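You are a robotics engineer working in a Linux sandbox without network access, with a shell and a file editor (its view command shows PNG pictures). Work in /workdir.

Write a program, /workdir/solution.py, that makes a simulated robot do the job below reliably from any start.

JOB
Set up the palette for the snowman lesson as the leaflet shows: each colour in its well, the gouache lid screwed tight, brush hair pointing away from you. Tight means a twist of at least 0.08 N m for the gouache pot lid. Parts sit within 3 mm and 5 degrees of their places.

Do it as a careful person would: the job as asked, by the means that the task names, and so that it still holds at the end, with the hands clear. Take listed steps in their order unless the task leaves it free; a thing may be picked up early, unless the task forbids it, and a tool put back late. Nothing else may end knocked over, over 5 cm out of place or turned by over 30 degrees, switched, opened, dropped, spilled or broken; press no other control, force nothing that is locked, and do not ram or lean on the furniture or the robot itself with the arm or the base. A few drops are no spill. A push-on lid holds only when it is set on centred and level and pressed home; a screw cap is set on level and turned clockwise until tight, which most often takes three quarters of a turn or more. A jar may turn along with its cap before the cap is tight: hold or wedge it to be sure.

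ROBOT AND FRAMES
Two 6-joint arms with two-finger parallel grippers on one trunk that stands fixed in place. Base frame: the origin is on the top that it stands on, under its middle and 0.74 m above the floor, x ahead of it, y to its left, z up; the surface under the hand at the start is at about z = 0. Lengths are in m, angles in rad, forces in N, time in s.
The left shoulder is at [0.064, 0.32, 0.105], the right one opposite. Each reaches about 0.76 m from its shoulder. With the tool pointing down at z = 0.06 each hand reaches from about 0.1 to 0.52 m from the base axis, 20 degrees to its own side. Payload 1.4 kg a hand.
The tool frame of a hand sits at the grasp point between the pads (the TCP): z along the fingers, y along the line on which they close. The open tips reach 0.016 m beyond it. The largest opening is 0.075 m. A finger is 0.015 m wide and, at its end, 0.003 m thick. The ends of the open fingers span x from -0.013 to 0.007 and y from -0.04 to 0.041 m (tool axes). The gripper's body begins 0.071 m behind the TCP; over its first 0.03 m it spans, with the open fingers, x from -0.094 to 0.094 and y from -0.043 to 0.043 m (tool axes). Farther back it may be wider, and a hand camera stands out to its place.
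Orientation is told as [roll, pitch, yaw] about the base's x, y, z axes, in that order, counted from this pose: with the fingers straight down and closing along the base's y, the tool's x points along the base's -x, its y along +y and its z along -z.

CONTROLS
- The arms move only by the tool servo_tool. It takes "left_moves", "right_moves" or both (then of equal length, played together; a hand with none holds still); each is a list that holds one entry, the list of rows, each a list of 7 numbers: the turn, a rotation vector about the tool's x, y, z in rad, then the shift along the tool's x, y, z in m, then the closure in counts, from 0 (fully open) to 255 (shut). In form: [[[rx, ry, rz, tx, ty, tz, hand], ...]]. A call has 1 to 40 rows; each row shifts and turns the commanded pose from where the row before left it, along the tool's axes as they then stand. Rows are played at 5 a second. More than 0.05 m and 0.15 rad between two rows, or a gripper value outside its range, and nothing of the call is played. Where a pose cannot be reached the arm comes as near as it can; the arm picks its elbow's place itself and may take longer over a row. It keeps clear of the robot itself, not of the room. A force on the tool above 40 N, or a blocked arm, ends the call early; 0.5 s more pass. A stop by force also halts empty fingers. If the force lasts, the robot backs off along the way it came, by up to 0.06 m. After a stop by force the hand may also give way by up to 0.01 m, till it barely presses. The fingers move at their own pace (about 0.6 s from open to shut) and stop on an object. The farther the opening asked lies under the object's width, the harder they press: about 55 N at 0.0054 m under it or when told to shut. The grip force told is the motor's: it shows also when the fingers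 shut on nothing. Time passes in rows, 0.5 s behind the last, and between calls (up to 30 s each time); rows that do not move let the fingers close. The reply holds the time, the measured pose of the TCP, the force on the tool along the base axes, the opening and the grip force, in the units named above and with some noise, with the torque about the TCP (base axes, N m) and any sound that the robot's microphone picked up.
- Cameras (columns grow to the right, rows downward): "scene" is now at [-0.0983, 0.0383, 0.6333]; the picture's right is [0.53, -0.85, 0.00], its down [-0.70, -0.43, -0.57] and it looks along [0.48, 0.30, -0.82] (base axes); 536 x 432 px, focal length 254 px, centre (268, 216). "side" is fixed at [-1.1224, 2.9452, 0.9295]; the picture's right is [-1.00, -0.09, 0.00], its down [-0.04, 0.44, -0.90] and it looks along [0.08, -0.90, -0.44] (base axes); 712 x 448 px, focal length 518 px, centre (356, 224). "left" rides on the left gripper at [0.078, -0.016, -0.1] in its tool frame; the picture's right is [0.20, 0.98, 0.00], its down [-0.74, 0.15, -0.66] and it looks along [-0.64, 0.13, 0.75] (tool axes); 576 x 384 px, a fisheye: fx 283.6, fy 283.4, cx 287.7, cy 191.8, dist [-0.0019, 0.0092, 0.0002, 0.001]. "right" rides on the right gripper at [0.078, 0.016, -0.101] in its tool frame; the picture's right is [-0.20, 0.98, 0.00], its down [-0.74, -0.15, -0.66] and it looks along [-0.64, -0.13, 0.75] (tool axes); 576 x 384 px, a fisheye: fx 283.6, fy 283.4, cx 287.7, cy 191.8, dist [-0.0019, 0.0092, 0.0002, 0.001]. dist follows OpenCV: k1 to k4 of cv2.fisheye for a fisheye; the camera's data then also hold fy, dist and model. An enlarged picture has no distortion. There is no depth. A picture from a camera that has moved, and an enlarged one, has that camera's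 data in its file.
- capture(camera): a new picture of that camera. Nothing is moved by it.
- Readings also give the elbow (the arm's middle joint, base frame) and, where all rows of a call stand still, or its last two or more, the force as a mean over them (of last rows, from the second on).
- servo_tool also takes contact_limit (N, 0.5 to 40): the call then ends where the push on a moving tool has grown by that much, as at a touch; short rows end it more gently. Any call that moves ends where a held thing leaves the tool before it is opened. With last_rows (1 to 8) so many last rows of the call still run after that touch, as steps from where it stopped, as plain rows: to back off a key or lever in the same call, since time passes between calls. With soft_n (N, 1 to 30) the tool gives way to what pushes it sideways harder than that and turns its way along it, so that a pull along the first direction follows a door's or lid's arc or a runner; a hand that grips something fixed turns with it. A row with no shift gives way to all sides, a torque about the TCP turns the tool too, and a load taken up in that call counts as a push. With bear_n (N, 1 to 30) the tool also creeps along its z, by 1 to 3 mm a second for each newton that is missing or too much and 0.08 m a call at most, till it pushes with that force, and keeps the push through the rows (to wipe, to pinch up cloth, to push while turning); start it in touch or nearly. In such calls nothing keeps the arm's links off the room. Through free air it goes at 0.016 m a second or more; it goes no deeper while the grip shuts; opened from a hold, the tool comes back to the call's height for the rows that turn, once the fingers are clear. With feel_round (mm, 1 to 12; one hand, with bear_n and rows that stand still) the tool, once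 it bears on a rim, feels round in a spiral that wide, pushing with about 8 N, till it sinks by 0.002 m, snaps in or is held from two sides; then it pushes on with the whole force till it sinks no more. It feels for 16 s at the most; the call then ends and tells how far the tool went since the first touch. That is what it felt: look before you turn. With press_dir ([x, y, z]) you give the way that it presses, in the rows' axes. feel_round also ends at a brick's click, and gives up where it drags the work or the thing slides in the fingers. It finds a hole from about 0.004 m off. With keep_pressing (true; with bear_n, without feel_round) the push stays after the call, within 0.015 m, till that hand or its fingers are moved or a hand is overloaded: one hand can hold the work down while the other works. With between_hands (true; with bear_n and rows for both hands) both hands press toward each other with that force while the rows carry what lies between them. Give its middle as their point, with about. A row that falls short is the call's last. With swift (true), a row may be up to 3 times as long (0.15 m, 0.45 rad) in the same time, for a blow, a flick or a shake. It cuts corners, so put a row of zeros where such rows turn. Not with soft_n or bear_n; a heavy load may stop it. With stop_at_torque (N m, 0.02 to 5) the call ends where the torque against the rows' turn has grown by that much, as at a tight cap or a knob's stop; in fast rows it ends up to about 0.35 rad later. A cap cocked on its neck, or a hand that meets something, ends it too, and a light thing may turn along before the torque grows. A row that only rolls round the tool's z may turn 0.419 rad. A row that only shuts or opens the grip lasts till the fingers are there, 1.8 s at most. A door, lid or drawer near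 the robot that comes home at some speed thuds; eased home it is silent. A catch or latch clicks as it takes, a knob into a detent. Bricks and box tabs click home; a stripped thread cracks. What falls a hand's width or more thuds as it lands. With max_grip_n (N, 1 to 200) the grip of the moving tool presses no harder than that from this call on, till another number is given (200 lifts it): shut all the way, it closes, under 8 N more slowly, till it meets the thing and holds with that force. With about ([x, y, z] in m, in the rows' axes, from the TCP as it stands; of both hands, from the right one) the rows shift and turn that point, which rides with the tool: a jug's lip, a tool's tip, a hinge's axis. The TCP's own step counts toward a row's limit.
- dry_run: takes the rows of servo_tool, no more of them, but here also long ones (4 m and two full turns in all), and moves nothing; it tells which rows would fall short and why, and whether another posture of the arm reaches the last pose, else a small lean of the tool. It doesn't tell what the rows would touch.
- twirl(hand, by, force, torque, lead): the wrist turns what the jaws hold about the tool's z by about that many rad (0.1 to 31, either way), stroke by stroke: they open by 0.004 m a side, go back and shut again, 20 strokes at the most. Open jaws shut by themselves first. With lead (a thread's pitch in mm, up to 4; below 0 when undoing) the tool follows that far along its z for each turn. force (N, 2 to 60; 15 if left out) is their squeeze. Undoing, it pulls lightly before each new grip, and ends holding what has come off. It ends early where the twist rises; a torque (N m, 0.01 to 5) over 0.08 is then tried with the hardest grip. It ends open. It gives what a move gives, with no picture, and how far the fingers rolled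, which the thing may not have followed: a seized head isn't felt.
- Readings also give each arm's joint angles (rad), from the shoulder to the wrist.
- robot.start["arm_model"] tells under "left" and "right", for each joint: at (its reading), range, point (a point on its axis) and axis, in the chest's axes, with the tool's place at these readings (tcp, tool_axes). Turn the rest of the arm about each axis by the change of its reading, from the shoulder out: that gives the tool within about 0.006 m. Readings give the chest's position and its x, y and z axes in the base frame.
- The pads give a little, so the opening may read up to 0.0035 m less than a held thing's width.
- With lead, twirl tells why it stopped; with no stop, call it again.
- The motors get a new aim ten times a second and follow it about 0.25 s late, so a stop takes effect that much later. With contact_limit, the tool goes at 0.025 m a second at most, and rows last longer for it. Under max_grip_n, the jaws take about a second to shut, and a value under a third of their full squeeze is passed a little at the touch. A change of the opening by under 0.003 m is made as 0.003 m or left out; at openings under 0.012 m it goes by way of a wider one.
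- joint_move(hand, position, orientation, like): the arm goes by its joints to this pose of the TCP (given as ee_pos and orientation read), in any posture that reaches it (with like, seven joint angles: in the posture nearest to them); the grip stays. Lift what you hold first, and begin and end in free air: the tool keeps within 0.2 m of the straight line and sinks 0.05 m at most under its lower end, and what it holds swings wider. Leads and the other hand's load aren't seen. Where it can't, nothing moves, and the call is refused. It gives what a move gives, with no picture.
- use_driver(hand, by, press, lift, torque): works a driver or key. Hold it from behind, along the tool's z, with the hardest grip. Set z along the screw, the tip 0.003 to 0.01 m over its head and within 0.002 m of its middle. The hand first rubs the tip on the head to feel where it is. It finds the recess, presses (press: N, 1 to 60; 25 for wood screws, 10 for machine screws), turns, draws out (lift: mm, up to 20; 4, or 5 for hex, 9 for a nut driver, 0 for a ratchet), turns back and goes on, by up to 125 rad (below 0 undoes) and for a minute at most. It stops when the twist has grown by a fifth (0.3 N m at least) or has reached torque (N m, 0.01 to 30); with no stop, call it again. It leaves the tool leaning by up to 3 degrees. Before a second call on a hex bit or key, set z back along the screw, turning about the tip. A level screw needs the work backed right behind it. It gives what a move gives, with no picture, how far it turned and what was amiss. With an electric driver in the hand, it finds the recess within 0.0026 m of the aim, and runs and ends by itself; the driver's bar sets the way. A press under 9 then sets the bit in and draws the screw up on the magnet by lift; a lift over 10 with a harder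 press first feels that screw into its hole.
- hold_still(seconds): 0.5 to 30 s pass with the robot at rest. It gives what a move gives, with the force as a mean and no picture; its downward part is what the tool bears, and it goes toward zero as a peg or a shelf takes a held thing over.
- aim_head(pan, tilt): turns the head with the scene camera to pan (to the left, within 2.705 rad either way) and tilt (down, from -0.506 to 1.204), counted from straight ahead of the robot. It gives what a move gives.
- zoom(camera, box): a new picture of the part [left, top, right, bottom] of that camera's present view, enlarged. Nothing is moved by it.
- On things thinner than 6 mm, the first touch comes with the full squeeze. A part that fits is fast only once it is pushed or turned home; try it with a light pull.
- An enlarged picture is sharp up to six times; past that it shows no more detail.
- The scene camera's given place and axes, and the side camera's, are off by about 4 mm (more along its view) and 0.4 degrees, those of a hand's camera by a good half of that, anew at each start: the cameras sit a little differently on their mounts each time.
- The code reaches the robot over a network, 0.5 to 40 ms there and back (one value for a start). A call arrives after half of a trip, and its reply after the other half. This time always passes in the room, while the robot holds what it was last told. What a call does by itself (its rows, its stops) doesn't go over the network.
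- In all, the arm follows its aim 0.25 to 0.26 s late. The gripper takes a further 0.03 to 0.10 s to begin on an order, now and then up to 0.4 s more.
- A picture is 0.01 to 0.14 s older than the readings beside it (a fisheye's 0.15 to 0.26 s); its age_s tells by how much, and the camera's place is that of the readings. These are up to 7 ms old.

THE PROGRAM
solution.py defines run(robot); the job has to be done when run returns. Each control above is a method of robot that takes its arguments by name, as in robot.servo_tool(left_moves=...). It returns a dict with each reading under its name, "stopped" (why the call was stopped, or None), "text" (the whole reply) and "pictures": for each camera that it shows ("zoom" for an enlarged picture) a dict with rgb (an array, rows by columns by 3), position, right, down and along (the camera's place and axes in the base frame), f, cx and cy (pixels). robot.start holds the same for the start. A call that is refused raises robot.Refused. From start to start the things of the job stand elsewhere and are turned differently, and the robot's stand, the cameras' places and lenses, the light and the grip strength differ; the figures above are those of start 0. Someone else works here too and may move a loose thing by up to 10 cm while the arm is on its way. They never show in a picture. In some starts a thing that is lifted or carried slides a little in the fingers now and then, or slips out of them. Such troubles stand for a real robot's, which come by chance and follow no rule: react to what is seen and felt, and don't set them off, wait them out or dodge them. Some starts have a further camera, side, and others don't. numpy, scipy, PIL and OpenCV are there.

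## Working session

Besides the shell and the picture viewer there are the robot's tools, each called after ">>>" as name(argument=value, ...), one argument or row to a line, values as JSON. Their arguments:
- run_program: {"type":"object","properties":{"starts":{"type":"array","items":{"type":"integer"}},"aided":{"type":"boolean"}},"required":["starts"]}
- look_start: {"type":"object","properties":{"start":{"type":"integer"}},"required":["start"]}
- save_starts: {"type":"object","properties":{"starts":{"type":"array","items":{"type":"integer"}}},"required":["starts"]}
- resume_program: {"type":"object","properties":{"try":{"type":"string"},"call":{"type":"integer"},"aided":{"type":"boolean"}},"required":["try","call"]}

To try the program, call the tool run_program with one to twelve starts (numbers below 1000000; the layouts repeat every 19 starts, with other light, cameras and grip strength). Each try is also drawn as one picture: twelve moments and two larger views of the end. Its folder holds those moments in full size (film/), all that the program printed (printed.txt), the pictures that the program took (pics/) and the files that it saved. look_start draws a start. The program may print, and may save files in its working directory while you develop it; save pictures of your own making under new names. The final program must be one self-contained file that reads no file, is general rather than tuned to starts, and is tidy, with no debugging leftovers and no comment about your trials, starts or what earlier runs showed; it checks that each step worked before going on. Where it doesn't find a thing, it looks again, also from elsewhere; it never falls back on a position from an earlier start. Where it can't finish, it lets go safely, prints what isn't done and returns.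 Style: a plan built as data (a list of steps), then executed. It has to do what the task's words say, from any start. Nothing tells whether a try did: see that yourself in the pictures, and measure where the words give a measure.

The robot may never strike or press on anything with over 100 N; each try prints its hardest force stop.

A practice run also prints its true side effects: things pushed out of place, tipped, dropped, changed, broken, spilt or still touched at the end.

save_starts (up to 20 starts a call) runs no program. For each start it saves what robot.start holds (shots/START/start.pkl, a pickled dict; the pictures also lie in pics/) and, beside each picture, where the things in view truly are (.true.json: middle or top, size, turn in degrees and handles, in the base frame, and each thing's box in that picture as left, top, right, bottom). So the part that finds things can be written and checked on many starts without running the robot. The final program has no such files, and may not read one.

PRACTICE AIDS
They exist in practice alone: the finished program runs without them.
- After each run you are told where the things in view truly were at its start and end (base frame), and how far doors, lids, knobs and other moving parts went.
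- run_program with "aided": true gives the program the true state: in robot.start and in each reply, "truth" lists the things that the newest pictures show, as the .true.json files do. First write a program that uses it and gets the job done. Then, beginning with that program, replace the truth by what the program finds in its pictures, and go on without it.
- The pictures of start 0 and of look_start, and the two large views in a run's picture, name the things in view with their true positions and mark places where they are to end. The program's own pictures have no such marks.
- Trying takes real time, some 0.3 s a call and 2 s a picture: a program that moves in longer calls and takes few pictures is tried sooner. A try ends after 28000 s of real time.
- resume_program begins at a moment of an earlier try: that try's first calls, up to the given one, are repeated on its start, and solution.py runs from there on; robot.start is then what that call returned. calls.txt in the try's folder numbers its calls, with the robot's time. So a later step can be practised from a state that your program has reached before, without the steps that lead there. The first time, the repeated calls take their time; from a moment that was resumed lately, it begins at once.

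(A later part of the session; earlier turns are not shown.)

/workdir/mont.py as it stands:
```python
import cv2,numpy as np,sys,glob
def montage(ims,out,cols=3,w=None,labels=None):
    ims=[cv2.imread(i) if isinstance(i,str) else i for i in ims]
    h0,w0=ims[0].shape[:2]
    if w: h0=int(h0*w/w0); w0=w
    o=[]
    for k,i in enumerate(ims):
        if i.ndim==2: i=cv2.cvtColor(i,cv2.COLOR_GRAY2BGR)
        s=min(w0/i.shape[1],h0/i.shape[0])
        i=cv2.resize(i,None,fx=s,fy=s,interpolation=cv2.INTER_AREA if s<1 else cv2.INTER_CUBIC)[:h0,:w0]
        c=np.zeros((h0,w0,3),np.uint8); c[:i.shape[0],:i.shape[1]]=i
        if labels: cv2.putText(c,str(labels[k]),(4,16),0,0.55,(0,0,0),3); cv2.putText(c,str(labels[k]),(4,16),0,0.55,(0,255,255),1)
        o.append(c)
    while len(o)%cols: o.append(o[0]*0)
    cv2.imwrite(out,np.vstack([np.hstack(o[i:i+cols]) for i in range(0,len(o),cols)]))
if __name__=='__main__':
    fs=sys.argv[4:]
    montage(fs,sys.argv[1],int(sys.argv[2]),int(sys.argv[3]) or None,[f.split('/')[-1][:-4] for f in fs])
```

View /workdir/v/a.png

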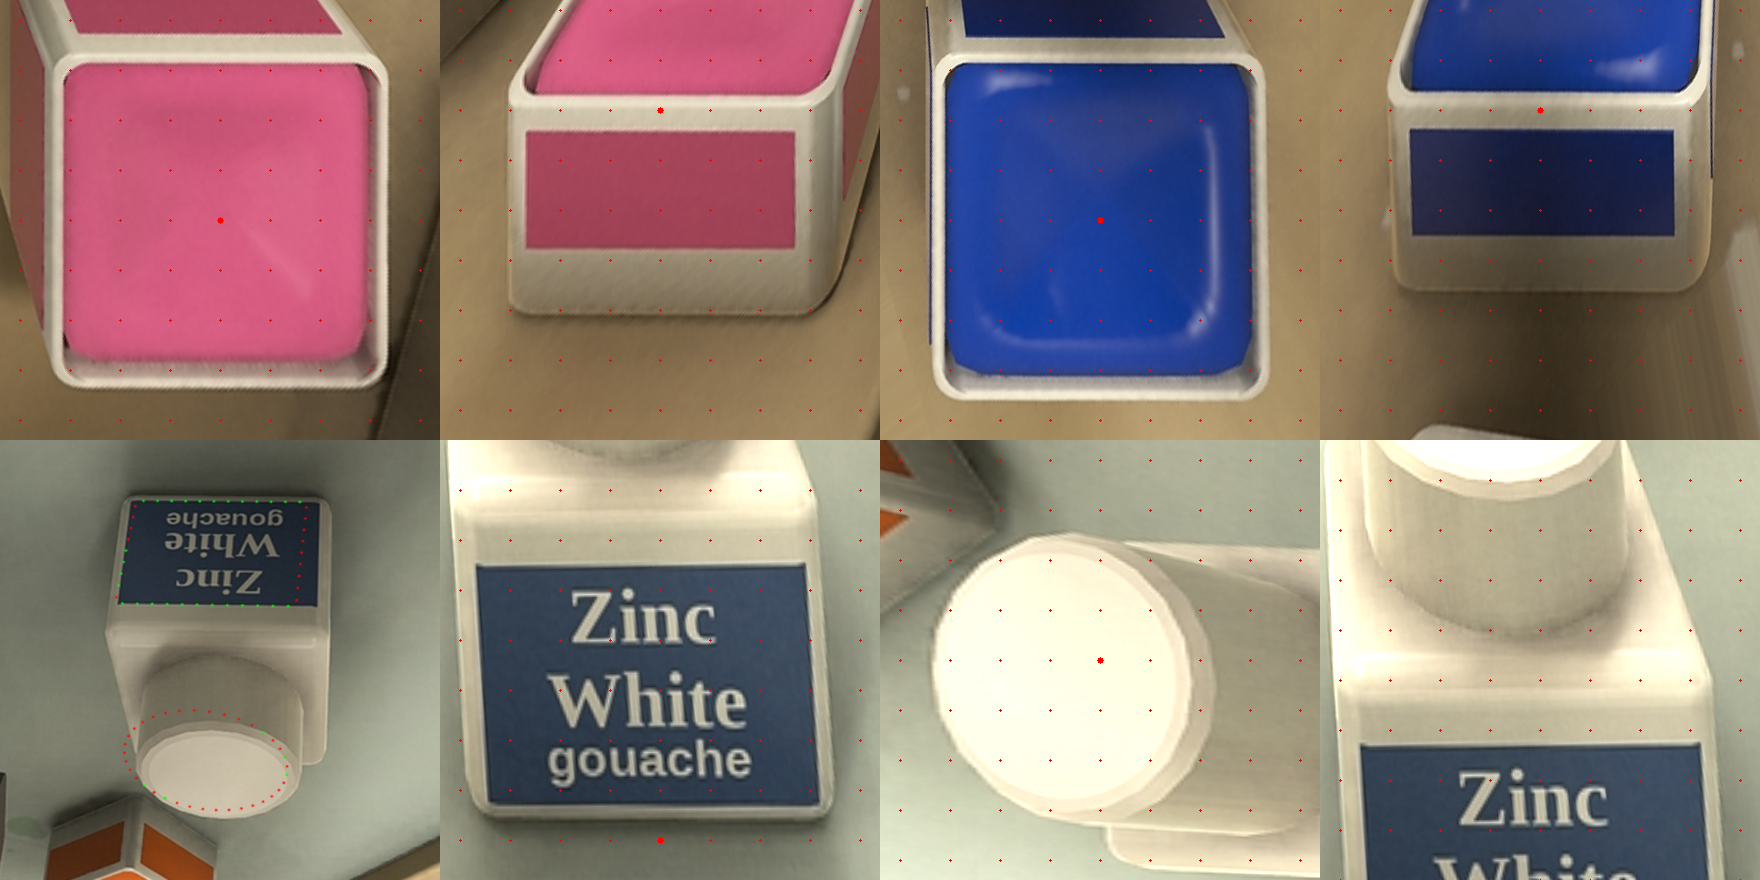

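```bash
cd /workdir && ls -la . src runs && cat src/a_geometry.py
```

```text
.:
total 144
drwxr-xr-x  9 agent agent  4096 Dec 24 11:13 .
drwxr-xr-x 22 root  root   4096 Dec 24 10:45 ..
drwxr-xr-x  2 agent agent  4096 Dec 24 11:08 __pycache__
-rw-r--r--  1 agent agent  1888 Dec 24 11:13 dev.py
-rw-r--r--  1 agent agent  3332 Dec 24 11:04 fit.py
-rw-r--r--  1 agent agent  7785 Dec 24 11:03 lib.py
-rw-r--r--  1 agent agent   950 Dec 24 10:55 mont.py
drwxr-xr-x  2 agent agent  4096 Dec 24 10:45 pics
drwxr-xr-x  8 agent agent  4096 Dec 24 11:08 runs
drwxr-xr-x 21 agent agent  4096 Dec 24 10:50 shots
-rw-r--r--  1 agent agent  2081 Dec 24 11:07 solution.py
drwxr-xr-x  2 agent agent  4096 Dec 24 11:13 src
drwxr-xr-x  3 agent agent  4096 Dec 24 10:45 start0
-rw-r--r--  1 agent agent  1292 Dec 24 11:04 t1.py
-rw-r--r--  1 agent agent  1860 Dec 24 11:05 t2.py
-rw-r--r--  1 agent agent   934 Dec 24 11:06 t3.py
-rw-r--r--  1 agent agent   461 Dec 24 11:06 t4.py
-rw-r--r--  1 agent agent  1080 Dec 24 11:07 t5.py
-rw-r--r--  1 agent agent  1448 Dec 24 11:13 t6.py
-rw-r--r--  1 agent agent 53648 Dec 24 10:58 truth.pkl
drwxr-xr-x  2 agent agent  4096 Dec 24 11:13 v

runs:
total 32
drwxr-xr-x 8 agent agent 4096 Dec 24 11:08 .
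drwxr-xr-x 9 agent agent 4096 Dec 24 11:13 ..
drwxr-xr-x 4 agent agent 4096 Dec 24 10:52 002_start0
drwxr-xr-x 4 agent agent 4096 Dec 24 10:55 003_start0
drwxr-xr-x 4 agent agent 4096 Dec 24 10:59 004_start0
drwxr-xr-x 4 agent agent 4096 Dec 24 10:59 004_start13
drwxr-xr-x 4 agent agent 4096 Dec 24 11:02 005_start2
drwxr-xr-x 4 agent agent 4096 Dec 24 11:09 006_start2

src:
total 24
drwxr-xr-x 2 agent agent  4096 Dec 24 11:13 .
drwxr-xr-x 9 agent agent  4096 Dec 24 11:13 ..
-rw-r--r-- 1 agent agent  2181 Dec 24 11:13 a_geometry.py
-rw-r--r-- 1 agent agent 11243 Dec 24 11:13 b_vision.py
"""Sets up the watercolour palette as the leaflet shows.

The head camera surveys the desk; the hand cameras then fit edge models of the
palette and of each part, which steers every grasp and every insertion.
Poses are 4 x 4 matrices in the base frame, lengths are in m, angles in rad.
"""
import itertools
from collections import namedtuple

import cv2
import numpy as np
from numpy.linalg import inv, norm
from scipy.optimize import linear_sum_assignment
from scipy.spatial.transform import Rotation

# ---------------------------------------------------------------- geometry

X, Y, Z = np.eye(3)
FINGERS_DOWN = np.diag([-1.0, 1.0, -1.0])
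MM = 0.001
DEG = np.pi / 180


class Trouble(Exception):
    """A step did not work out."""


def rot(vector):
    return cv2.Rodrigues(np.asarray(vector, float))[0]


def rotvec(matrix):
    return Rotation.from_matrix(matrix[:3, :3]).as_rotvec()


def pose(position=(0, 0, 0), matrix=np.eye(3)):
    result = np.eye(4)
    result[:3, :3], result[:3, 3] = matrix, position
    return result


def turned(vector):
    return pose(matrix=rot(vector))


def twist(six):
    return pose(six[:3], rot(six[3:]))


def untwist(frame):
    return np.r_[frame[:3, 3], rotvec(frame)]


def apply(frame, points):
    return np.asarray(points, float) @ frame[:3, :3].T + frame[:3, 3]


def raised(frame, height):
    return pose(height * Z) @ frame


def wrap(angle):
    return (angle + np.pi) % (2 * np.pi) - np.pi


def unit(vectors):
    return vectors / (norm(vectors, axis=-1, keepdims=True) + 1e-12)


def tilt_of(frame):
    return np.arccos(np.clip(frame[2, 2], -1, 1))


def yaw_of(frame):
    return np.arctan2(frame[1, 0] - frame[0, 1], frame[0, 0] + frame[1, 1])


def gap(first, second):
    """Distance and angle between two poses."""
    return norm(first[:3, 3] - second[:3, 3]), norm(rotvec(first[:3, :3].T @ second[:3, :3]))


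def between(first, second, share):
    turn = rotvec(first[:3, :3].T @ second[:3, :3])
    return pose(first[:3, 3] + share * (second[:3, 3] - first[:3, 3]), first[:3, :3] @ rot(share * turn))


def rigid(columns):
    left, _, right = np.linalg.svd(np.array(columns, float).T)
    return left @ right
```

```bash
cd /workdir && cat src/b_vision.py && cat dev.py
```

```text
# ------------------------------------------------------------------ pictures

def sample(image, pixels):
    flat = pixels.reshape(-1, pixels.shape[-2], 2).astype(np.float32)
    values = cv2.remap(image, flat[..., 0], flat[..., 1], cv2.INTER_LINEAR, borderMode=cv2.BORDER_REPLICATE)
    return values.reshape(pixels.shape[:-1] + image.shape[2:])


class View:
    """A picture with its camera; frame is the camera's pose."""

    def __init__(self, picture):
        self.rgb = picture["rgb"]
        self.image = cv2.GaussianBlur(self.rgb.astype(np.float32), (0, 0), 0.7)
        self.size = np.array(self.rgb.shape[1::-1])
        self.focal = np.array([picture["f"], picture.get("fy", picture["f"])])
        self.centre = np.array([picture["cx"], picture["cy"]])
        self.dist = np.array(picture["dist"]) if picture.get("model") == "fisheye" else None
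        self.frame = pose(picture["position"], rigid([picture["right"], picture["down"], picture["along"]]))
        self.hidden = np.zeros(self.rgb.shape[:2], np.uint8)
        self.spread = {}

    def bend(self, angle):
        return np.polyval([*self.dist[::-1], 1], angle * angle)

    def pixels(self, local):
        if self.dist is None:
            return local[..., :2] / np.maximum(local[..., 2:], 1e-3) * self.focal + self.centre
        radius = norm(local[..., :2], axis=-1, keepdims=True) + 1e-12
        angle = np.minimum(np.arctan2(radius, local[..., 2:]), 1.6)
        return local[..., :2] * (angle * self.bend(angle) / radius) * self.focal + self.centre

    def project(self, points):
        return self.pixels(apply(inv(self.frame), points))

    def on_level(self, pixels, height):
        """Where the rays through these pixels meet a level plane."""
        flat = (np.asarray(pixels, float) - self.centre) / self.focal
        radius = norm(flat, axis=-1, keepdims=True) + 1e-12
        angle = np.arctan(radius) if self.dist is None else radius / self.bend(radius / self.bend(radius))
        rays = np.concatenate([flat / radius * np.sin(angle), np.cos(angle)], -1) @ self.frame[:3, :3].T
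        return self.frame[:3, 3] + rays * (height - self.frame[2, 3]) / np.minimum(rays[..., 2:], -0.02)

    def shows(self, pixels):
        inside = ((pixels > 4) & (pixels < self.size - 5)).all(-1)
        if self.dist is not None:
            inside &= norm((pixels - self.centre) / self.focal, axis=-1) < 1.0
        index = np.clip(pixels, 0, self.size - 1).astype(int)
        return inside & (self.hidden[index[..., 1], index[..., 0]] == 0)

    def scale(self, point):
        """Pixels for each metre at this point."""
        local = apply(inv(self.frame), point)
        return self.focal[0] / max(local[2] if self.dist is None else norm(local), 0.03)

    def outline(self, points):
        return cv2.convexHull(np.clip(self.project(points), -2000, 2000).astype(np.int32))

    def hide(self, points, rim=5):
        """Marks what lies behind the hull of these points as not seen."""
        hull = self.outline(points)
        cv2.fillConvexPoly(self.hidden, hull, 1)
        cv2.polylines(self.hidden, [hull], True, 1, rim)

    def edge_maps(self, reach):
        """Edge strength for 16 directions and then for 8 unsigned ones, spread over some pixels."""
        if reach not in self.spread:
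            image = cv2.GaussianBlur(self.image, (0, 0), 0.7)
            level = image.mean(2, keepdims=True) + 30
            across, along = (cv2.Sobel(image, -1, *order, scale=0.25) / level for order in ((1, 0), (0, 1)))
            maps = np.zeros((24,) + image.shape[:2], np.float32)
            whole = norm(across, axis=2) ** 2 + norm(along, axis=2) ** 2 + 1e-6
            for k in range(8):
                slope = -across * np.float32(np.cos(k * np.pi / 8)) - along * np.float32(np.sin(k * np.pi / 8))
                power = norm(slope, axis=2) ** 2
                maps[16 + k] = np.clip(np.sqrt(power / 3) / 0.06 - 0.15, 0, 1) * (power / whole) ** 4
                falling = slope.sum(2) > 0
                maps[k], maps[k + 8] = maps[16 + k] * falling, maps[16 + k] * ~falling
            disc = cv2.getStructuringElement(cv2.MORPH_ELLIPSE, (2 * reach + 1,) * 2)
            self.spread[reach] = np.stack([cv2.GaussianBlur(cv2.dilate(m, disc), (0, 0), 0.4 * reach) for m in maps])
        return self.spread[reach]


# -------------------------------------------------------------- edge fitting
# An edge model is an array of samples, each of four vectors: the point, the
# edge's direction, the way to its darker side (zero if either side may be the
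# darker one) and the normal of the face that it lies on (zero if always seen).

NOWHERE = np.zeros(3)
Fit = namedtuple("Fit", "frame score count covariance")


def line(start, end, dark=NOWHERE, face=NOWHERE, step=2.5 * MM):
    start, end = np.array(start, float), np.array(end, float)
    count = max(2, int(norm(end - start) / step))
    shares = (np.arange(count)[:, None] + 0.5) / count
    return np.stack(np.broadcast_arrays(start + shares * (end - start), unit(end - start), dark, face), 1)


def rectangle(centre, first, second, outward, face=NOWHERE, corner=0.0, step=2.5 * MM):
    """A rectangle with these half sides; outward is 1 if it is darker outside, -1 if inside."""
    sides = []
    for half, other in ((first, second), (-first, second), (second, first), (-second, first)):
        run = other - corner * unit(other)
        sides.append(line(centre + half - run, centre + half + run, outward * unit(half), face, step))
    return np.concatenate(sides)


def circle(centre, radius, outward, face=NOWHERE, count=36):
    angles = np.arange(count)[:, None] * 2 * np.pi / count
    spokes = np.cos(angles) * X + np.sin(angles) * Y
    return np.stack(np.broadcast_arrays(centre + radius * spokes, np.cross(Z, spokes), outward * spokes, face), 1)


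def cylinder_sides(eye, radius, bottom, top, outward):
    """The outline of an upright cylinder's wall as seen from the eye, with its foot."""
    distance = norm(eye[:2])
    foot = circle(bottom * Z, radius, outward)
    foot[:, 3] = unit(foot[:, 0] * [1, 1, 0])
    parts = [foot]
    if distance > 1.05 * radius:
        for sign in (1, -1):
            spoke = rot(sign * np.arccos(radius / distance) * Z) @ (eye * [1, 1, 0] / distance)
            parts.append(line(radius * spoke + bottom * Z, radius * spoke + top * Z, outward * spoke))
    return np.concatenate(parts)


def facing(edges, eye):
    slant = (unit(eye - edges[:, 0]) * edges[:, 3]).sum(1)
    return edges[(slant > 0.2) | ~edges[:, 3].any(1)]


def imaged(view, model, frame):
    """The model's samples in view, their pixels and their image normals, which point to the dark side."""
    local = inv(view.frame) @ frame
    eye = inv(local)[:3, 3]
    edges = facing(model(eye), eye)
    points = apply(local, edges[:, 0])
    pixels = view.pixels(points)
    run, dark = (view.pixels(points + 1e-4 * edges[:, k] @ local[:3, :3].T) - pixels for k in (1, 2))
    normals = unit(run)[:, ::-1] * [-1, 1]
    normals[(normals * dark).sum(1) < 0] *= -1
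    keep = view.shows(pixels) & (points[:, 2] > 0.02)
    return edges[keep], pixels[keep], normals[keep]


def find_edges(view, edges, pixels, normals, reach):
    """Each sample's offset along its normal to a clear edge nearby, and that edge's strength."""
    steps = np.arange(-reach - 1.5, reach + 1.6, 0.5)
    spots = pixels[:, None] + steps[:, None] * normals[:, None]
    sideways = normals[:, None, ::-1] * [-1, 1]
    profile = sum(sample(view.image, spots + k * sideways) for k in (-1.5, 0, 1.5)) / 3
    drop = profile[:, :-4] - profile[:, 4:]
    strength = np.sqrt((drop ** 2).mean(2))
    allowed = (drop.sum(2) > 0) | ~edges[:, 2].any(1)[:, None]
    before, here, after = strength[:, :-2], strength[:, 1:-1], strength[:, 2:]
    contrast = here / (profile[:, 3:-3].mean(2) + 30)
    peaks = (here >= before) & (here > after) & allowed[:, 1:-1] & (contrast > 0.018)
    rating = peaks * np.sqrt(np.minimum(contrast, 0.15)) * np.exp(-0.5 * (steps[3:-3] / (0.6 * reach)) ** 2)
    best = np.arange(len(pixels)), rating.argmax(1)
    shift = 0.25 * (before[best] - after[best]) / np.minimum(before[best] - 2 * here[best] + after[best], -1e-9)
    found = rating[best] > 0
    return (steps[3:-3][best[1]] + shift) * found, contrast[best] * found


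def refine(views, model, frame, prior, spread, reaches=(6, 4, 3, 2, 2)):
    """Moves the model onto the pictures' edges; spread is the prior's doubt along and about its own axes."""
    stiffness = 1 / np.asarray(spread) ** 2
    for reach in reaches:
        targets = []
        for view in views:
            edges, pixels, normals = imaged(view, model, frame)
            if len(edges):
                offsets, contrast = find_edges(view, edges, pixels, normals, reach)
                targets.append((view, edges[:, 0], pixels + offsets[:, None] * normals, normals, contrast))
        if not targets:
            return Fit(frame, 0.0, 0, np.diag(1 / stiffness))
        trust = np.minimum(np.concatenate([target[4] for target in targets]) / 0.06, 1)

        def misses(trial):
            return np.concatenate([((view.project(apply(trial, points)) - aims) * normals).sum(1)
                                   for view, points, aims, normals, _ in targets])

        miss = misses(frame)
        slopes = np.stack([(misses(frame @ twist(1e-5 * axis)) - miss) / 1e-5 for axis in np.eye(6)], 1)
        change, away = np.zeros(6), untwist(inv(prior) @ frame)
        for width in (0.6 * reach, 0.4 * reach, 0.3 * reach):
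            weights = trust / (1 + ((miss + slopes @ change) / width) ** 2) ** 2 / (2 * width) ** 2
            information = slopes.T @ (slopes * weights[:, None]) + np.diag(stiffness)
            change = -np.linalg.solve(information, slopes.T @ (weights * miss) + stiffness * away)
        frame = frame @ twist(change)
    agreement = trust * np.exp(-0.5 * (misses(frame) / 0.8) ** 2)
    return Fit(frame, agreement.mean(), len(agreement), inv(information))


def scan(view, model, frames, radius, keep=4):
    """Slides the model, in each of these poses, over the picture; gives the poses that match best."""
    scale = view.scale(frames[0][:3, 3])
    reach = int(np.clip(round(1.2 * MM * scale), 2, 5))
    maps = view.edge_maps(reach)
    steps = reach * np.arange(-int(radius * scale / reach) - 1, int(radius * scale / reach) + 2)
    shifts = np.stack(np.meshgrid(steps, steps), -1).reshape(-1, 2)
    matches = []
    for frame in frames:
        edges, pixels, normals = imaged(view, model, frame)
        if len(edges) < 15:
            continue
        some = slice(None, None, 1 + len(edges) // 90)
        bins = np.round(np.arctan2(normals[some, 1], normals[some, 0]) * 8 / np.pi).astype(int) % 16
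        bins = np.where(edges[some, 2].any(1), bins, 16 + bins % 8)
        spots = np.clip(np.round(pixels[some]).astype(int) + shifts[:, None], 0, view.size - 1)
        scores = maps[bins, spots[..., 1], spots[..., 0]].mean(1)
        place = view.on_level(view.project(frame[:3, 3]) + shifts[scores.argmax()], frame[2, 3])
        matches.append((scores.max(), pose(place, frame[:3, :3])))
    return [frame for _, frame in sorted(matches, key=lambda match: -match[0])[:keep]]


import sys,glob,pickle,importlib
def source(upto='z'):
    return ''.join(open(f).read() for f in sorted(glob.glob('/workdir/src/*.py')) if f.split('/')[-1][0]<=upto)
open('/workdir/v/_all.py','w').write(source())
sys.path.insert(0,'/workdir/v')
from _all import *
from mont import montage
np.set_printoptions(suppress=True,linewidth=200)
def load(run): return pickle.load(open(glob.glob('/workdir/runs/'+run+'/log.pkl')[0],'rb'))
def views(log):
    out=[];last=None
    for n,k,r in log:
        if 'left_ee_pos' in r: last=r
        if n in('zoom','capture'):
            c=View(list(r['pictures'].values())[0]); c.name=k['camera']; c.kind=n; c.reading=last; out.append(c)
    return out
def draw(v,model,frame,im=None,k=2,col=None):
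    if im is None: im=cv2.resize(v.rgb[:,:,::-1],None,fx=k,fy=k,interpolation=cv2.INTER_CUBIC)
    e,uv,n=imaged(v,model,frame)
    if len(e)==0: return im
    d,c=find_edges(v,e,uv,n,2)
    for p,dd,cc in zip(uv,d,c): cv2.circle(im,tuple(np.round(((p+.5)*k-.5)*16).astype(int)),18,col or ((0,255,0) if cc>0.03 and abs(dd)<1 else (0,0,255)),-1,cv2.LINE_AA,4)
    return im
def crop(v,im,frame,r=0.04,k=2):
    c=(v.project(frame[:3,3])*k).astype(int); h=int(r*v.scale(frame[:3,3])*k)
    return cv2.getRectSubPix(im,(2*h,2*h),(float(c[0]),float(c[1])))
def plane(v,frame,a,b,ra,rb,res=0.0001,gain=1):
    """rectify the plane through frame origin spanned by a (right), b (up); 5 mm grid"""
    A,B=np.meshgrid(np.arange(ra[0],ra[1],res),np.arange(rb[1],rb[0],-res))
    o=np.clip(sample(v.rgb,v.project(apply(frame,A[...,None]*a+B[...,None]*b)))*float(gain),0,255).astype(np.uint8)[:,:,::-1].copy()
    for x in np.arange(np.ceil(ra[0]*200),ra[1]*200):
        for y in np.arange(np.ceil(rb[0]*200),rb[1]*200):
            cv2.circle(o,(int(round((x/200-ra[0])/res)),int(round((rb[1]-y/200)/res))),3 if x==0 and y==0 else 1,(0,0,255),-1)
    return o
```

```bash
cd /workdir && cat lib.py && cat solution.py && cat mont.py
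```

```text
import numpy as np, cv2, pickle, time
from scipy.spatial.transform import Rotation as Rot
DOWN=np.diag([-1.,1,-1])
def rot(v): return cv2.Rodrigues(np.asarray(v,float))[0]
def rotvec(R): return Rot.from_matrix(R).as_rotvec()
def pose(p=(0,0,0),R=np.eye(3)):
    T=np.eye(4);T[:3,:3]=R;T[:3,3]=p;return T
inv=np.linalg.inv
def apply(T,P): return np.asarray(P)@T[:3,:3].T+T[:3,3]
def wrap(a): return (a+np.pi)%(2*np.pi)-np.pi
def down(p,yaw=0,lean=0,roll=0):
    return pose(p,rot([0,0,yaw])@rot([0,-lean,0])@rot([roll,0,0])@DOWN)
def read_pose(r,h): return pose(r[h+'_ee_pos'],Rot.from_euler('xyz',r[h+'_orientation']).as_matrix()@DOWN)
J=[0,1,3,4,5,6]
class Kin:
    def __init__(s,start,side):
        m=start['arm_model'][side]; C=pose(start['chest position'],np.array(start['chest axes']).T)
        s.at=np.array(m['at'])[J]; s.lim=np.array(m['range'])[J]
        s.pt=apply(C,np.array(m['point'])[J]); s.ax=np.array(m['axis'])[J]@C[:3,:3].T
        s.ax/=np.linalg.norm(s.ax,axis=1)[:,None]
        u,_,vt=np.linalg.svd(np.array(m['tool_axes']).T)
        s.T0=C@pose(m['tcp'],u@vt)
        s.base=s.pt[0,:2]
        s.az0=np.arctan2(-s.ax[1,0],s.ax[1,1])
        e=np.array([np.cos(s.az0),np.sin(s.az0),0])
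        W=s.pt[5]+s.ax[5]*((s.pt[4]-s.pt[5])@s.ax[5])
        pl=[complex(p[2],(p[:2]-s.base)@e[:2]) for p in (*s.pt[1:4],W)]
        s.sh=pl[0]; s.links=np.diff(pl)
        s.wrist=apply(inv(s.T0),W); s.sg=np.sign(s.ax[0,2])
        s.s6=np.sign(s.ax[5]@s.T0[:3,2])
        s.w0=s.wr(s.T0[:3,:3],s.az0)
    def wr(s,R,az):
        L=rot([0,0,-az])@R; z=L[:,2]
        pitch=np.arctan2(z[0],z[2]); a5=np.array([np.cos(pitch),0,-np.sin(pitch)])
        return pitch,np.arcsin(z[1]),np.arctan2(-a5@L[:,1],a5@L[:,0])
    def fk(s,q):
        T=np.eye(4)
        for p,a,d in zip(s.pt,s.ax,np.asarray(q)-s.at):
            R=rot(a*d); T=T@pose(p-R@p,R)
        return T@s.T0
    def ik(s,T,margin=0.02):
        W=apply(T,s.wrist); d=W[:2]-s.base; az=np.arctan2(d[1],d[0])
        pitch,side,roll=s.wr(T[:3,:3],az)
        t=complex(W[2],np.hypot(*d))-abs(s.links[2])*np.exp(1j*pitch)-s.sh
        a,b=np.abs(s.links[:2]); c=(abs(t)**2-a*a-b*b)/(2*a*b)
        if abs(c)>1: return None
        bend=np.arccos(c); up=np.angle(t)-np.arctan2(b*np.sin(bend),a+b*c)
        ang=wrap(np.array([up,up+bend,pitch])-np.array([np.angle(s.links[0]),np.angle(s.links[1]),s.w0[0]]))
        e=np.array([np.cos(s.az0),np.sin(s.az0),0])
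        q=s.at+np.array([s.sg*(az-s.az0),ang[0],ang[1]-ang[0],ang[2]-ang[1],(side-s.w0[1])*np.sign(s.ax[4]@e),s.s6*(roll-s.w0[2])])
        mid=s.lim.mean(1); q=mid+wrap(q-mid)
        if margin is not None and ((q<s.lim[:,0]+margin)|(q>s.lim[:,1]-margin)).any(): return None
        return q
class Dev:
    def __init__(s,robot):
        s.robot=robot; s.log=[('start',{},dict(robot.start))]; s.last=robot.start
        s.kin={h:Kin(robot.start,h) for h in('left','right')}
        s.cmd={h:read_pose(robot.start,h) for h in s.kin}; s.grip={h:0 for h in s.kin}
    def call(s,n,**k):
        r=getattr(s.robot,n)(**k); s.log.append((n,k,dict(r)))
        if 'left_ee_pos' in r: s.last=r
        return r
    def save(s): pickle.dump(s.log,open('log.pkl','wb'))
    def play(s,h,Ts,still=0,**kw):
        rows=[];T=s.cmd[h]
        for U in Ts:
            d=inv(T)@U; rows.append([*map(float,rotvec(d[:3,:3])),*map(float,d[:3,3]),s.grip[h]]);T=U
        rows+=[[0]*6+[s.grip[h]]]*still
        for i in range(0,len(rows),40):
            r=s.call('servo_tool',**{h+'_moves':[rows[i:i+40]]},**kw)
            if r['stopped'] or 'out of reach' in r['text']:
                print('STOP',r['stopped'],[l for l in r['text'].split('\n') if 'reach' in l]); s.cmd[h]=read_pose(r,h); return r
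        s.cmd[h]=T
        return r
    def joints(s,h,q,**kw):
        k=s.kin[h]; q0=k.ik(s.cmd[h],None); q=np.array(q)
        for n in range(1,200):
            Ts=[s.cmd[h]]+[k.fk(q0+(q-q0)*i/n) for i in range(1,n+1)]
            ds=[inv(a)@b for a,b in zip(Ts,Ts[1:])]
            if all(np.linalg.norm(d[:3,3])<0.045 and np.linalg.norm(rotvec(d[:3,:3]))<0.14 for d in ds): break
        return s.play(h,Ts[1:],**kw)
    def go(s,h,T,**kw):
        q=s.kin[h].ik(T)
        if q is None: print('NO IK',T[:3,3],s.kin[h].ik(T,None)); return None
        return s.joints(h,q,**kw)
    def line(s,h,T,step=0.03,**kw):
        A=s.cmd[h]; w=rotvec(A[:3,:3].T@T[:3,:3]); d=T[:3,3]-A[:3,3]
        n=int(max(1,np.ceil(np.linalg.norm(d)/step),np.ceil(np.linalg.norm(w)/0.12)))
        return s.play(h,[pose(A[:3,3]+d*i/n,A[:3,:3]@rot(w*i/n)) for i in range(1,n+1)],**kw)
class Cam:
    def __init__(s,p):
        s.rgb=p['rgb']; s.f=np.array([p['f'],p.get('fy',p['f'])]); s.c=np.array([p['cx'],p['cy']])
        s.dist=np.array(p['dist']) if p.get('model')=='fisheye' else None
        u,_,vt=np.linalg.svd(np.array([p['right'],p['down'],p['along']]).T); s.T=pose(p['position'],u@vt)
    def px(s,X):
        X=np.asarray(X,float)
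        if s.dist is None: return X[...,:2]/X[...,2:]*s.f+s.c
        r=np.hypot(X[...,0],X[...,1])+1e-12; t=np.arctan2(r,X[...,2]); t2=t*t; k=s.dist
        return X[...,:2]*(t*(1+t2*(k[0]+t2*(k[1]+t2*(k[2]+t2*k[3]))))/r)[...,None]*s.f+s.c
    def project(s,P): return s.px(apply(inv(s.T),P))
    def rays(s,uv):
        m=(np.asarray(uv,float)-s.c)/s.f
        if s.dist is not None:
            d=np.hypot(m[...,0],m[...,1])+1e-12; t=d.copy(); k=s.dist
            for _ in range(8):
                t2=t*t; t=d/(1+t2*(k[0]+t2*(k[1]+t2*(k[2]+t2*k[3]))))
            X=np.concatenate([m*(np.sin(t)/d)[...,None],np.cos(t)[...,None]],-1)
        else: X=np.concatenate([m,np.ones_like(m[...,:1])],-1)
        return X@s.T[:3,:3].T
    def hit(s,uv,z):
        d=s.rays(uv); return s.T[:3,3]+d*((z-s.T[2,3])/d[...,2])[...,None]
    def ortho(s,x0,x1,y0,y1,z,res):
        X,Y=np.meshgrid(np.arange(x1,x0,-res),np.arange(y1,y0,-res),indexing='ij')
        uv=s.project(np.stack([X,Y,X*0+z],-1)).astype(np.float32)
        return cv2.remap(s.rgb,uv[...,0],uv[...,1],cv2.INTER_LINEAR)
def zoom_at(d,camera,c,r,cam=None):
    if cam is None:
        cam=Cam(d.robot.start['pictures'][camera])
        if camera=='scene': cam=d.scene
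        else: cam.T=read_pose(d.last,camera)@inv(read_pose(d.robot.start,camera))@cam.T
    u,v=cam.project(c); h=r/np.linalg.norm(np.array(c)-cam.T[:3,3])*cam.f[0]; H,W=cam.rgb.shape[:2]
    box=[int(max(0,u-h*W/H)),int(max(0,v-h)),int(min(W,u+h*W/H)),int(min(H,v+h))]
    try: return d.call('zoom',camera=camera,box=box)
    except Exception as e: print('zoom refused',box,e)
def aim(d,c):
    v=np.array(c)-[-0.09,0,0.63]
    d.call('aim_head',pan=float(np.arctan2(v[1],v[0])),tilt=float(min(1.2,np.arctan2(-v[2],np.hypot(v[0],v[1])))))
    d.scene=Cam(d.call('capture',camera='scene')['pictures']['scene'])
def load(run):
    import glob
    return pickle.load(open(glob.glob('/workdir/runs/'+run+'/log.pkl')[0],'rb'))
def pics(log):
    out=[];last=None
    for n,k,r in log:
        if 'left_ee_pos' in r: last=r
        if n in('zoom','capture'):
            c=Cam(list(r['pictures'].values())[0]); c.name=k['camera']; c.kind=n; c.reading=last; out.append(c)
    return out
def grid(o,x0,x1,y0,y1,res,step=0.01,lab=2):
    o=o[:,:,::-1].copy()
    for i,x in enumerate(np.arange(np.ceil(x0/step),x1/step)):
        v=int(round((x1-x*step)/res)); cv2.line(o,(0,v),(10,v),(0,0,255))
        if x%lab==0: cv2.putText(o,'%d'%round(x*step*1e3),(12,v+4),0,0.35,(0,0,160))
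        for y in np.arange(np.ceil(y0/step),y1/step):
            u=int(round((y1-y*step)/res))
            if v<o.shape[0] and u<o.shape[1]: o[v,u]=(0,0,255)
            if i==0:
                cv2.line(o,(u,0),(u,10),(0,0,255))
                if y%lab==0: cv2.putText(o,'%d'%round(y*step*1e3),(u-10,22),0,0.35,(0,0,160))
    return o
import sys; sys.path.insert(0,'/workdir')
from lib import *
def run(robot):
    d=Dev(robot)
    def polar(h,az,r,z,lean=0.3):
        k=d.kin[h]; return down([k.base[0]+r*np.cos(az),k.base[1]+r*np.sin(az),z],az,lean=lean)
    def look(h,c,yaw,dist,elev,r):
        c=np.array(c); Tc=inv(read_pose(robot.start,h))@Cam(robot.start['pictures'][h]).T
        T=down([0,0,0],yaw,lean=elev); T[:3,3]=c-apply(T,Tc[:3,3]+dist*(Tc[:3,2]*0.95-0.3*Tc[:3,1]))
        if d.go(h,T,still=2) is None: return
        print(T[:3,3].round(3)); zoom_at(d,h,c,r)
    look('left',[0.209,0.052,0.02],-0.9,0.17,0.35,0.035)
    look('left',[0.305,0.148,0.02],-1.2,0.17,0.35,0.035)
    look('left',[0.081,0.109,0.025],-1.0,0.19,0.45,0.045)
    look('left',[0.081,0.109,0.025],-0.6,0.19,0.2,0.045)
    look('right',[0.508,-0.43,0.03],-0.2,0.19,0.45,0.05)
    look('right',[0.3,-0.385,0.02],0,0.17,0.0,0.08)
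    look('right',[0.3,-0.385,0.02],-1.4,0.17,0.2,0.08)
    look('right',[0.295,0.035,0.04],0.4,0.17,0.45,0.045)
    d.call('capture',camera='right')
    # stiffness: press shut fingers on the board
    h='right'; d.grip[h]=255
    d.go(h,down([0.22,-0.2,0.06]),still=3); d.call('capture',camera=h)
    def show(r,tag):
        T=read_pose(r,h); print(tag,'cmd',(d.cmd[h][:3,3]*1e3).round(1),'err',((T-d.cmd[h])[:3,3]*1e3).round(1),np.degrees(rotvec(T[:3,:3]@d.cmd[h][:3,:3].T)).round(1),'F',r[h+'_contact_force'],r[h+'_moment'],r['stopped'])
    for z in (0.034,0.03,0.026,0.023,0.02,0.017,0.014,0.011):
        show(d.line(h,down([0.22,-0.2,z]),still=2),'z')
    d.call('capture',camera=h)
    for x in (0.222,0.224,0.227,0.23):
        show(d.line(h,down([x,-0.2,0.011]),still=2),'x')
    for y in (-0.198,-0.196,-0.193,-0.19):
        show(d.line(h,down([0.23,y,0.011]),still=2),'y')
    d.call('capture',camera=h)
    show(d.line(h,down([0.23,-0.19,0.045]),still=2),'up'); d.call('capture',camera=h)
    r=d.line(h,down([0.23,-0.19,0.0]),step=0.003,contact_limit=3); print(r['text'])
    show(d.play(h,[],still=3),'still')
    show(d.line(h,pose([0,0,0.02])@d.cmd[h],still=2),'up')
    d.save()
import cv2,numpy as np,sys,glob
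def montage(ims,out,cols=3,w=None,labels=None):
    ims=[cv2.imread(i) if isinstance(i,str) else i for i in ims]
    h0,w0=ims[0].shape[:2]
    if w: h0=int(h0*w/w0); w0=w
    o=[]
    for k,i in enumerate(ims):
        if i.ndim==2: i=cv2.cvtColor(i,cv2.COLOR_GRAY2BGR)
        s=min(w0/i.shape[1],h0/i.shape[0])
        i=cv2.resize(i,None,fx=s,fy=s,interpolation=cv2.INTER_AREA if s<1 else cv2.INTER_CUBIC)[:h0,:w0]
        c=np.zeros((h0,w0,3),np.uint8); c[:i.shape[0],:i.shape[1]]=i
        if labels: cv2.putText(c,str(labels[k]),(4,16),0,0.55,(0,0,0),3); cv2.putText(c,str(labels[k]),(4,16),0,0.55,(0,255,255),1)
        o.append(c)
    while len(o)%cols: o.append(o[0]*0)
    cv2.imwrite(out,np.vstack([np.hstack(o[i:i+cols]) for i in range(0,len(o),cols)]))
if __name__=='__main__':
    fs=sys.argv[4:]
    montage(fs,sys.argv[1],int(sys.argv[2]),int(sys.argv[3]) or None,[f.split('/')[-1][:-4] for f in fs])
```

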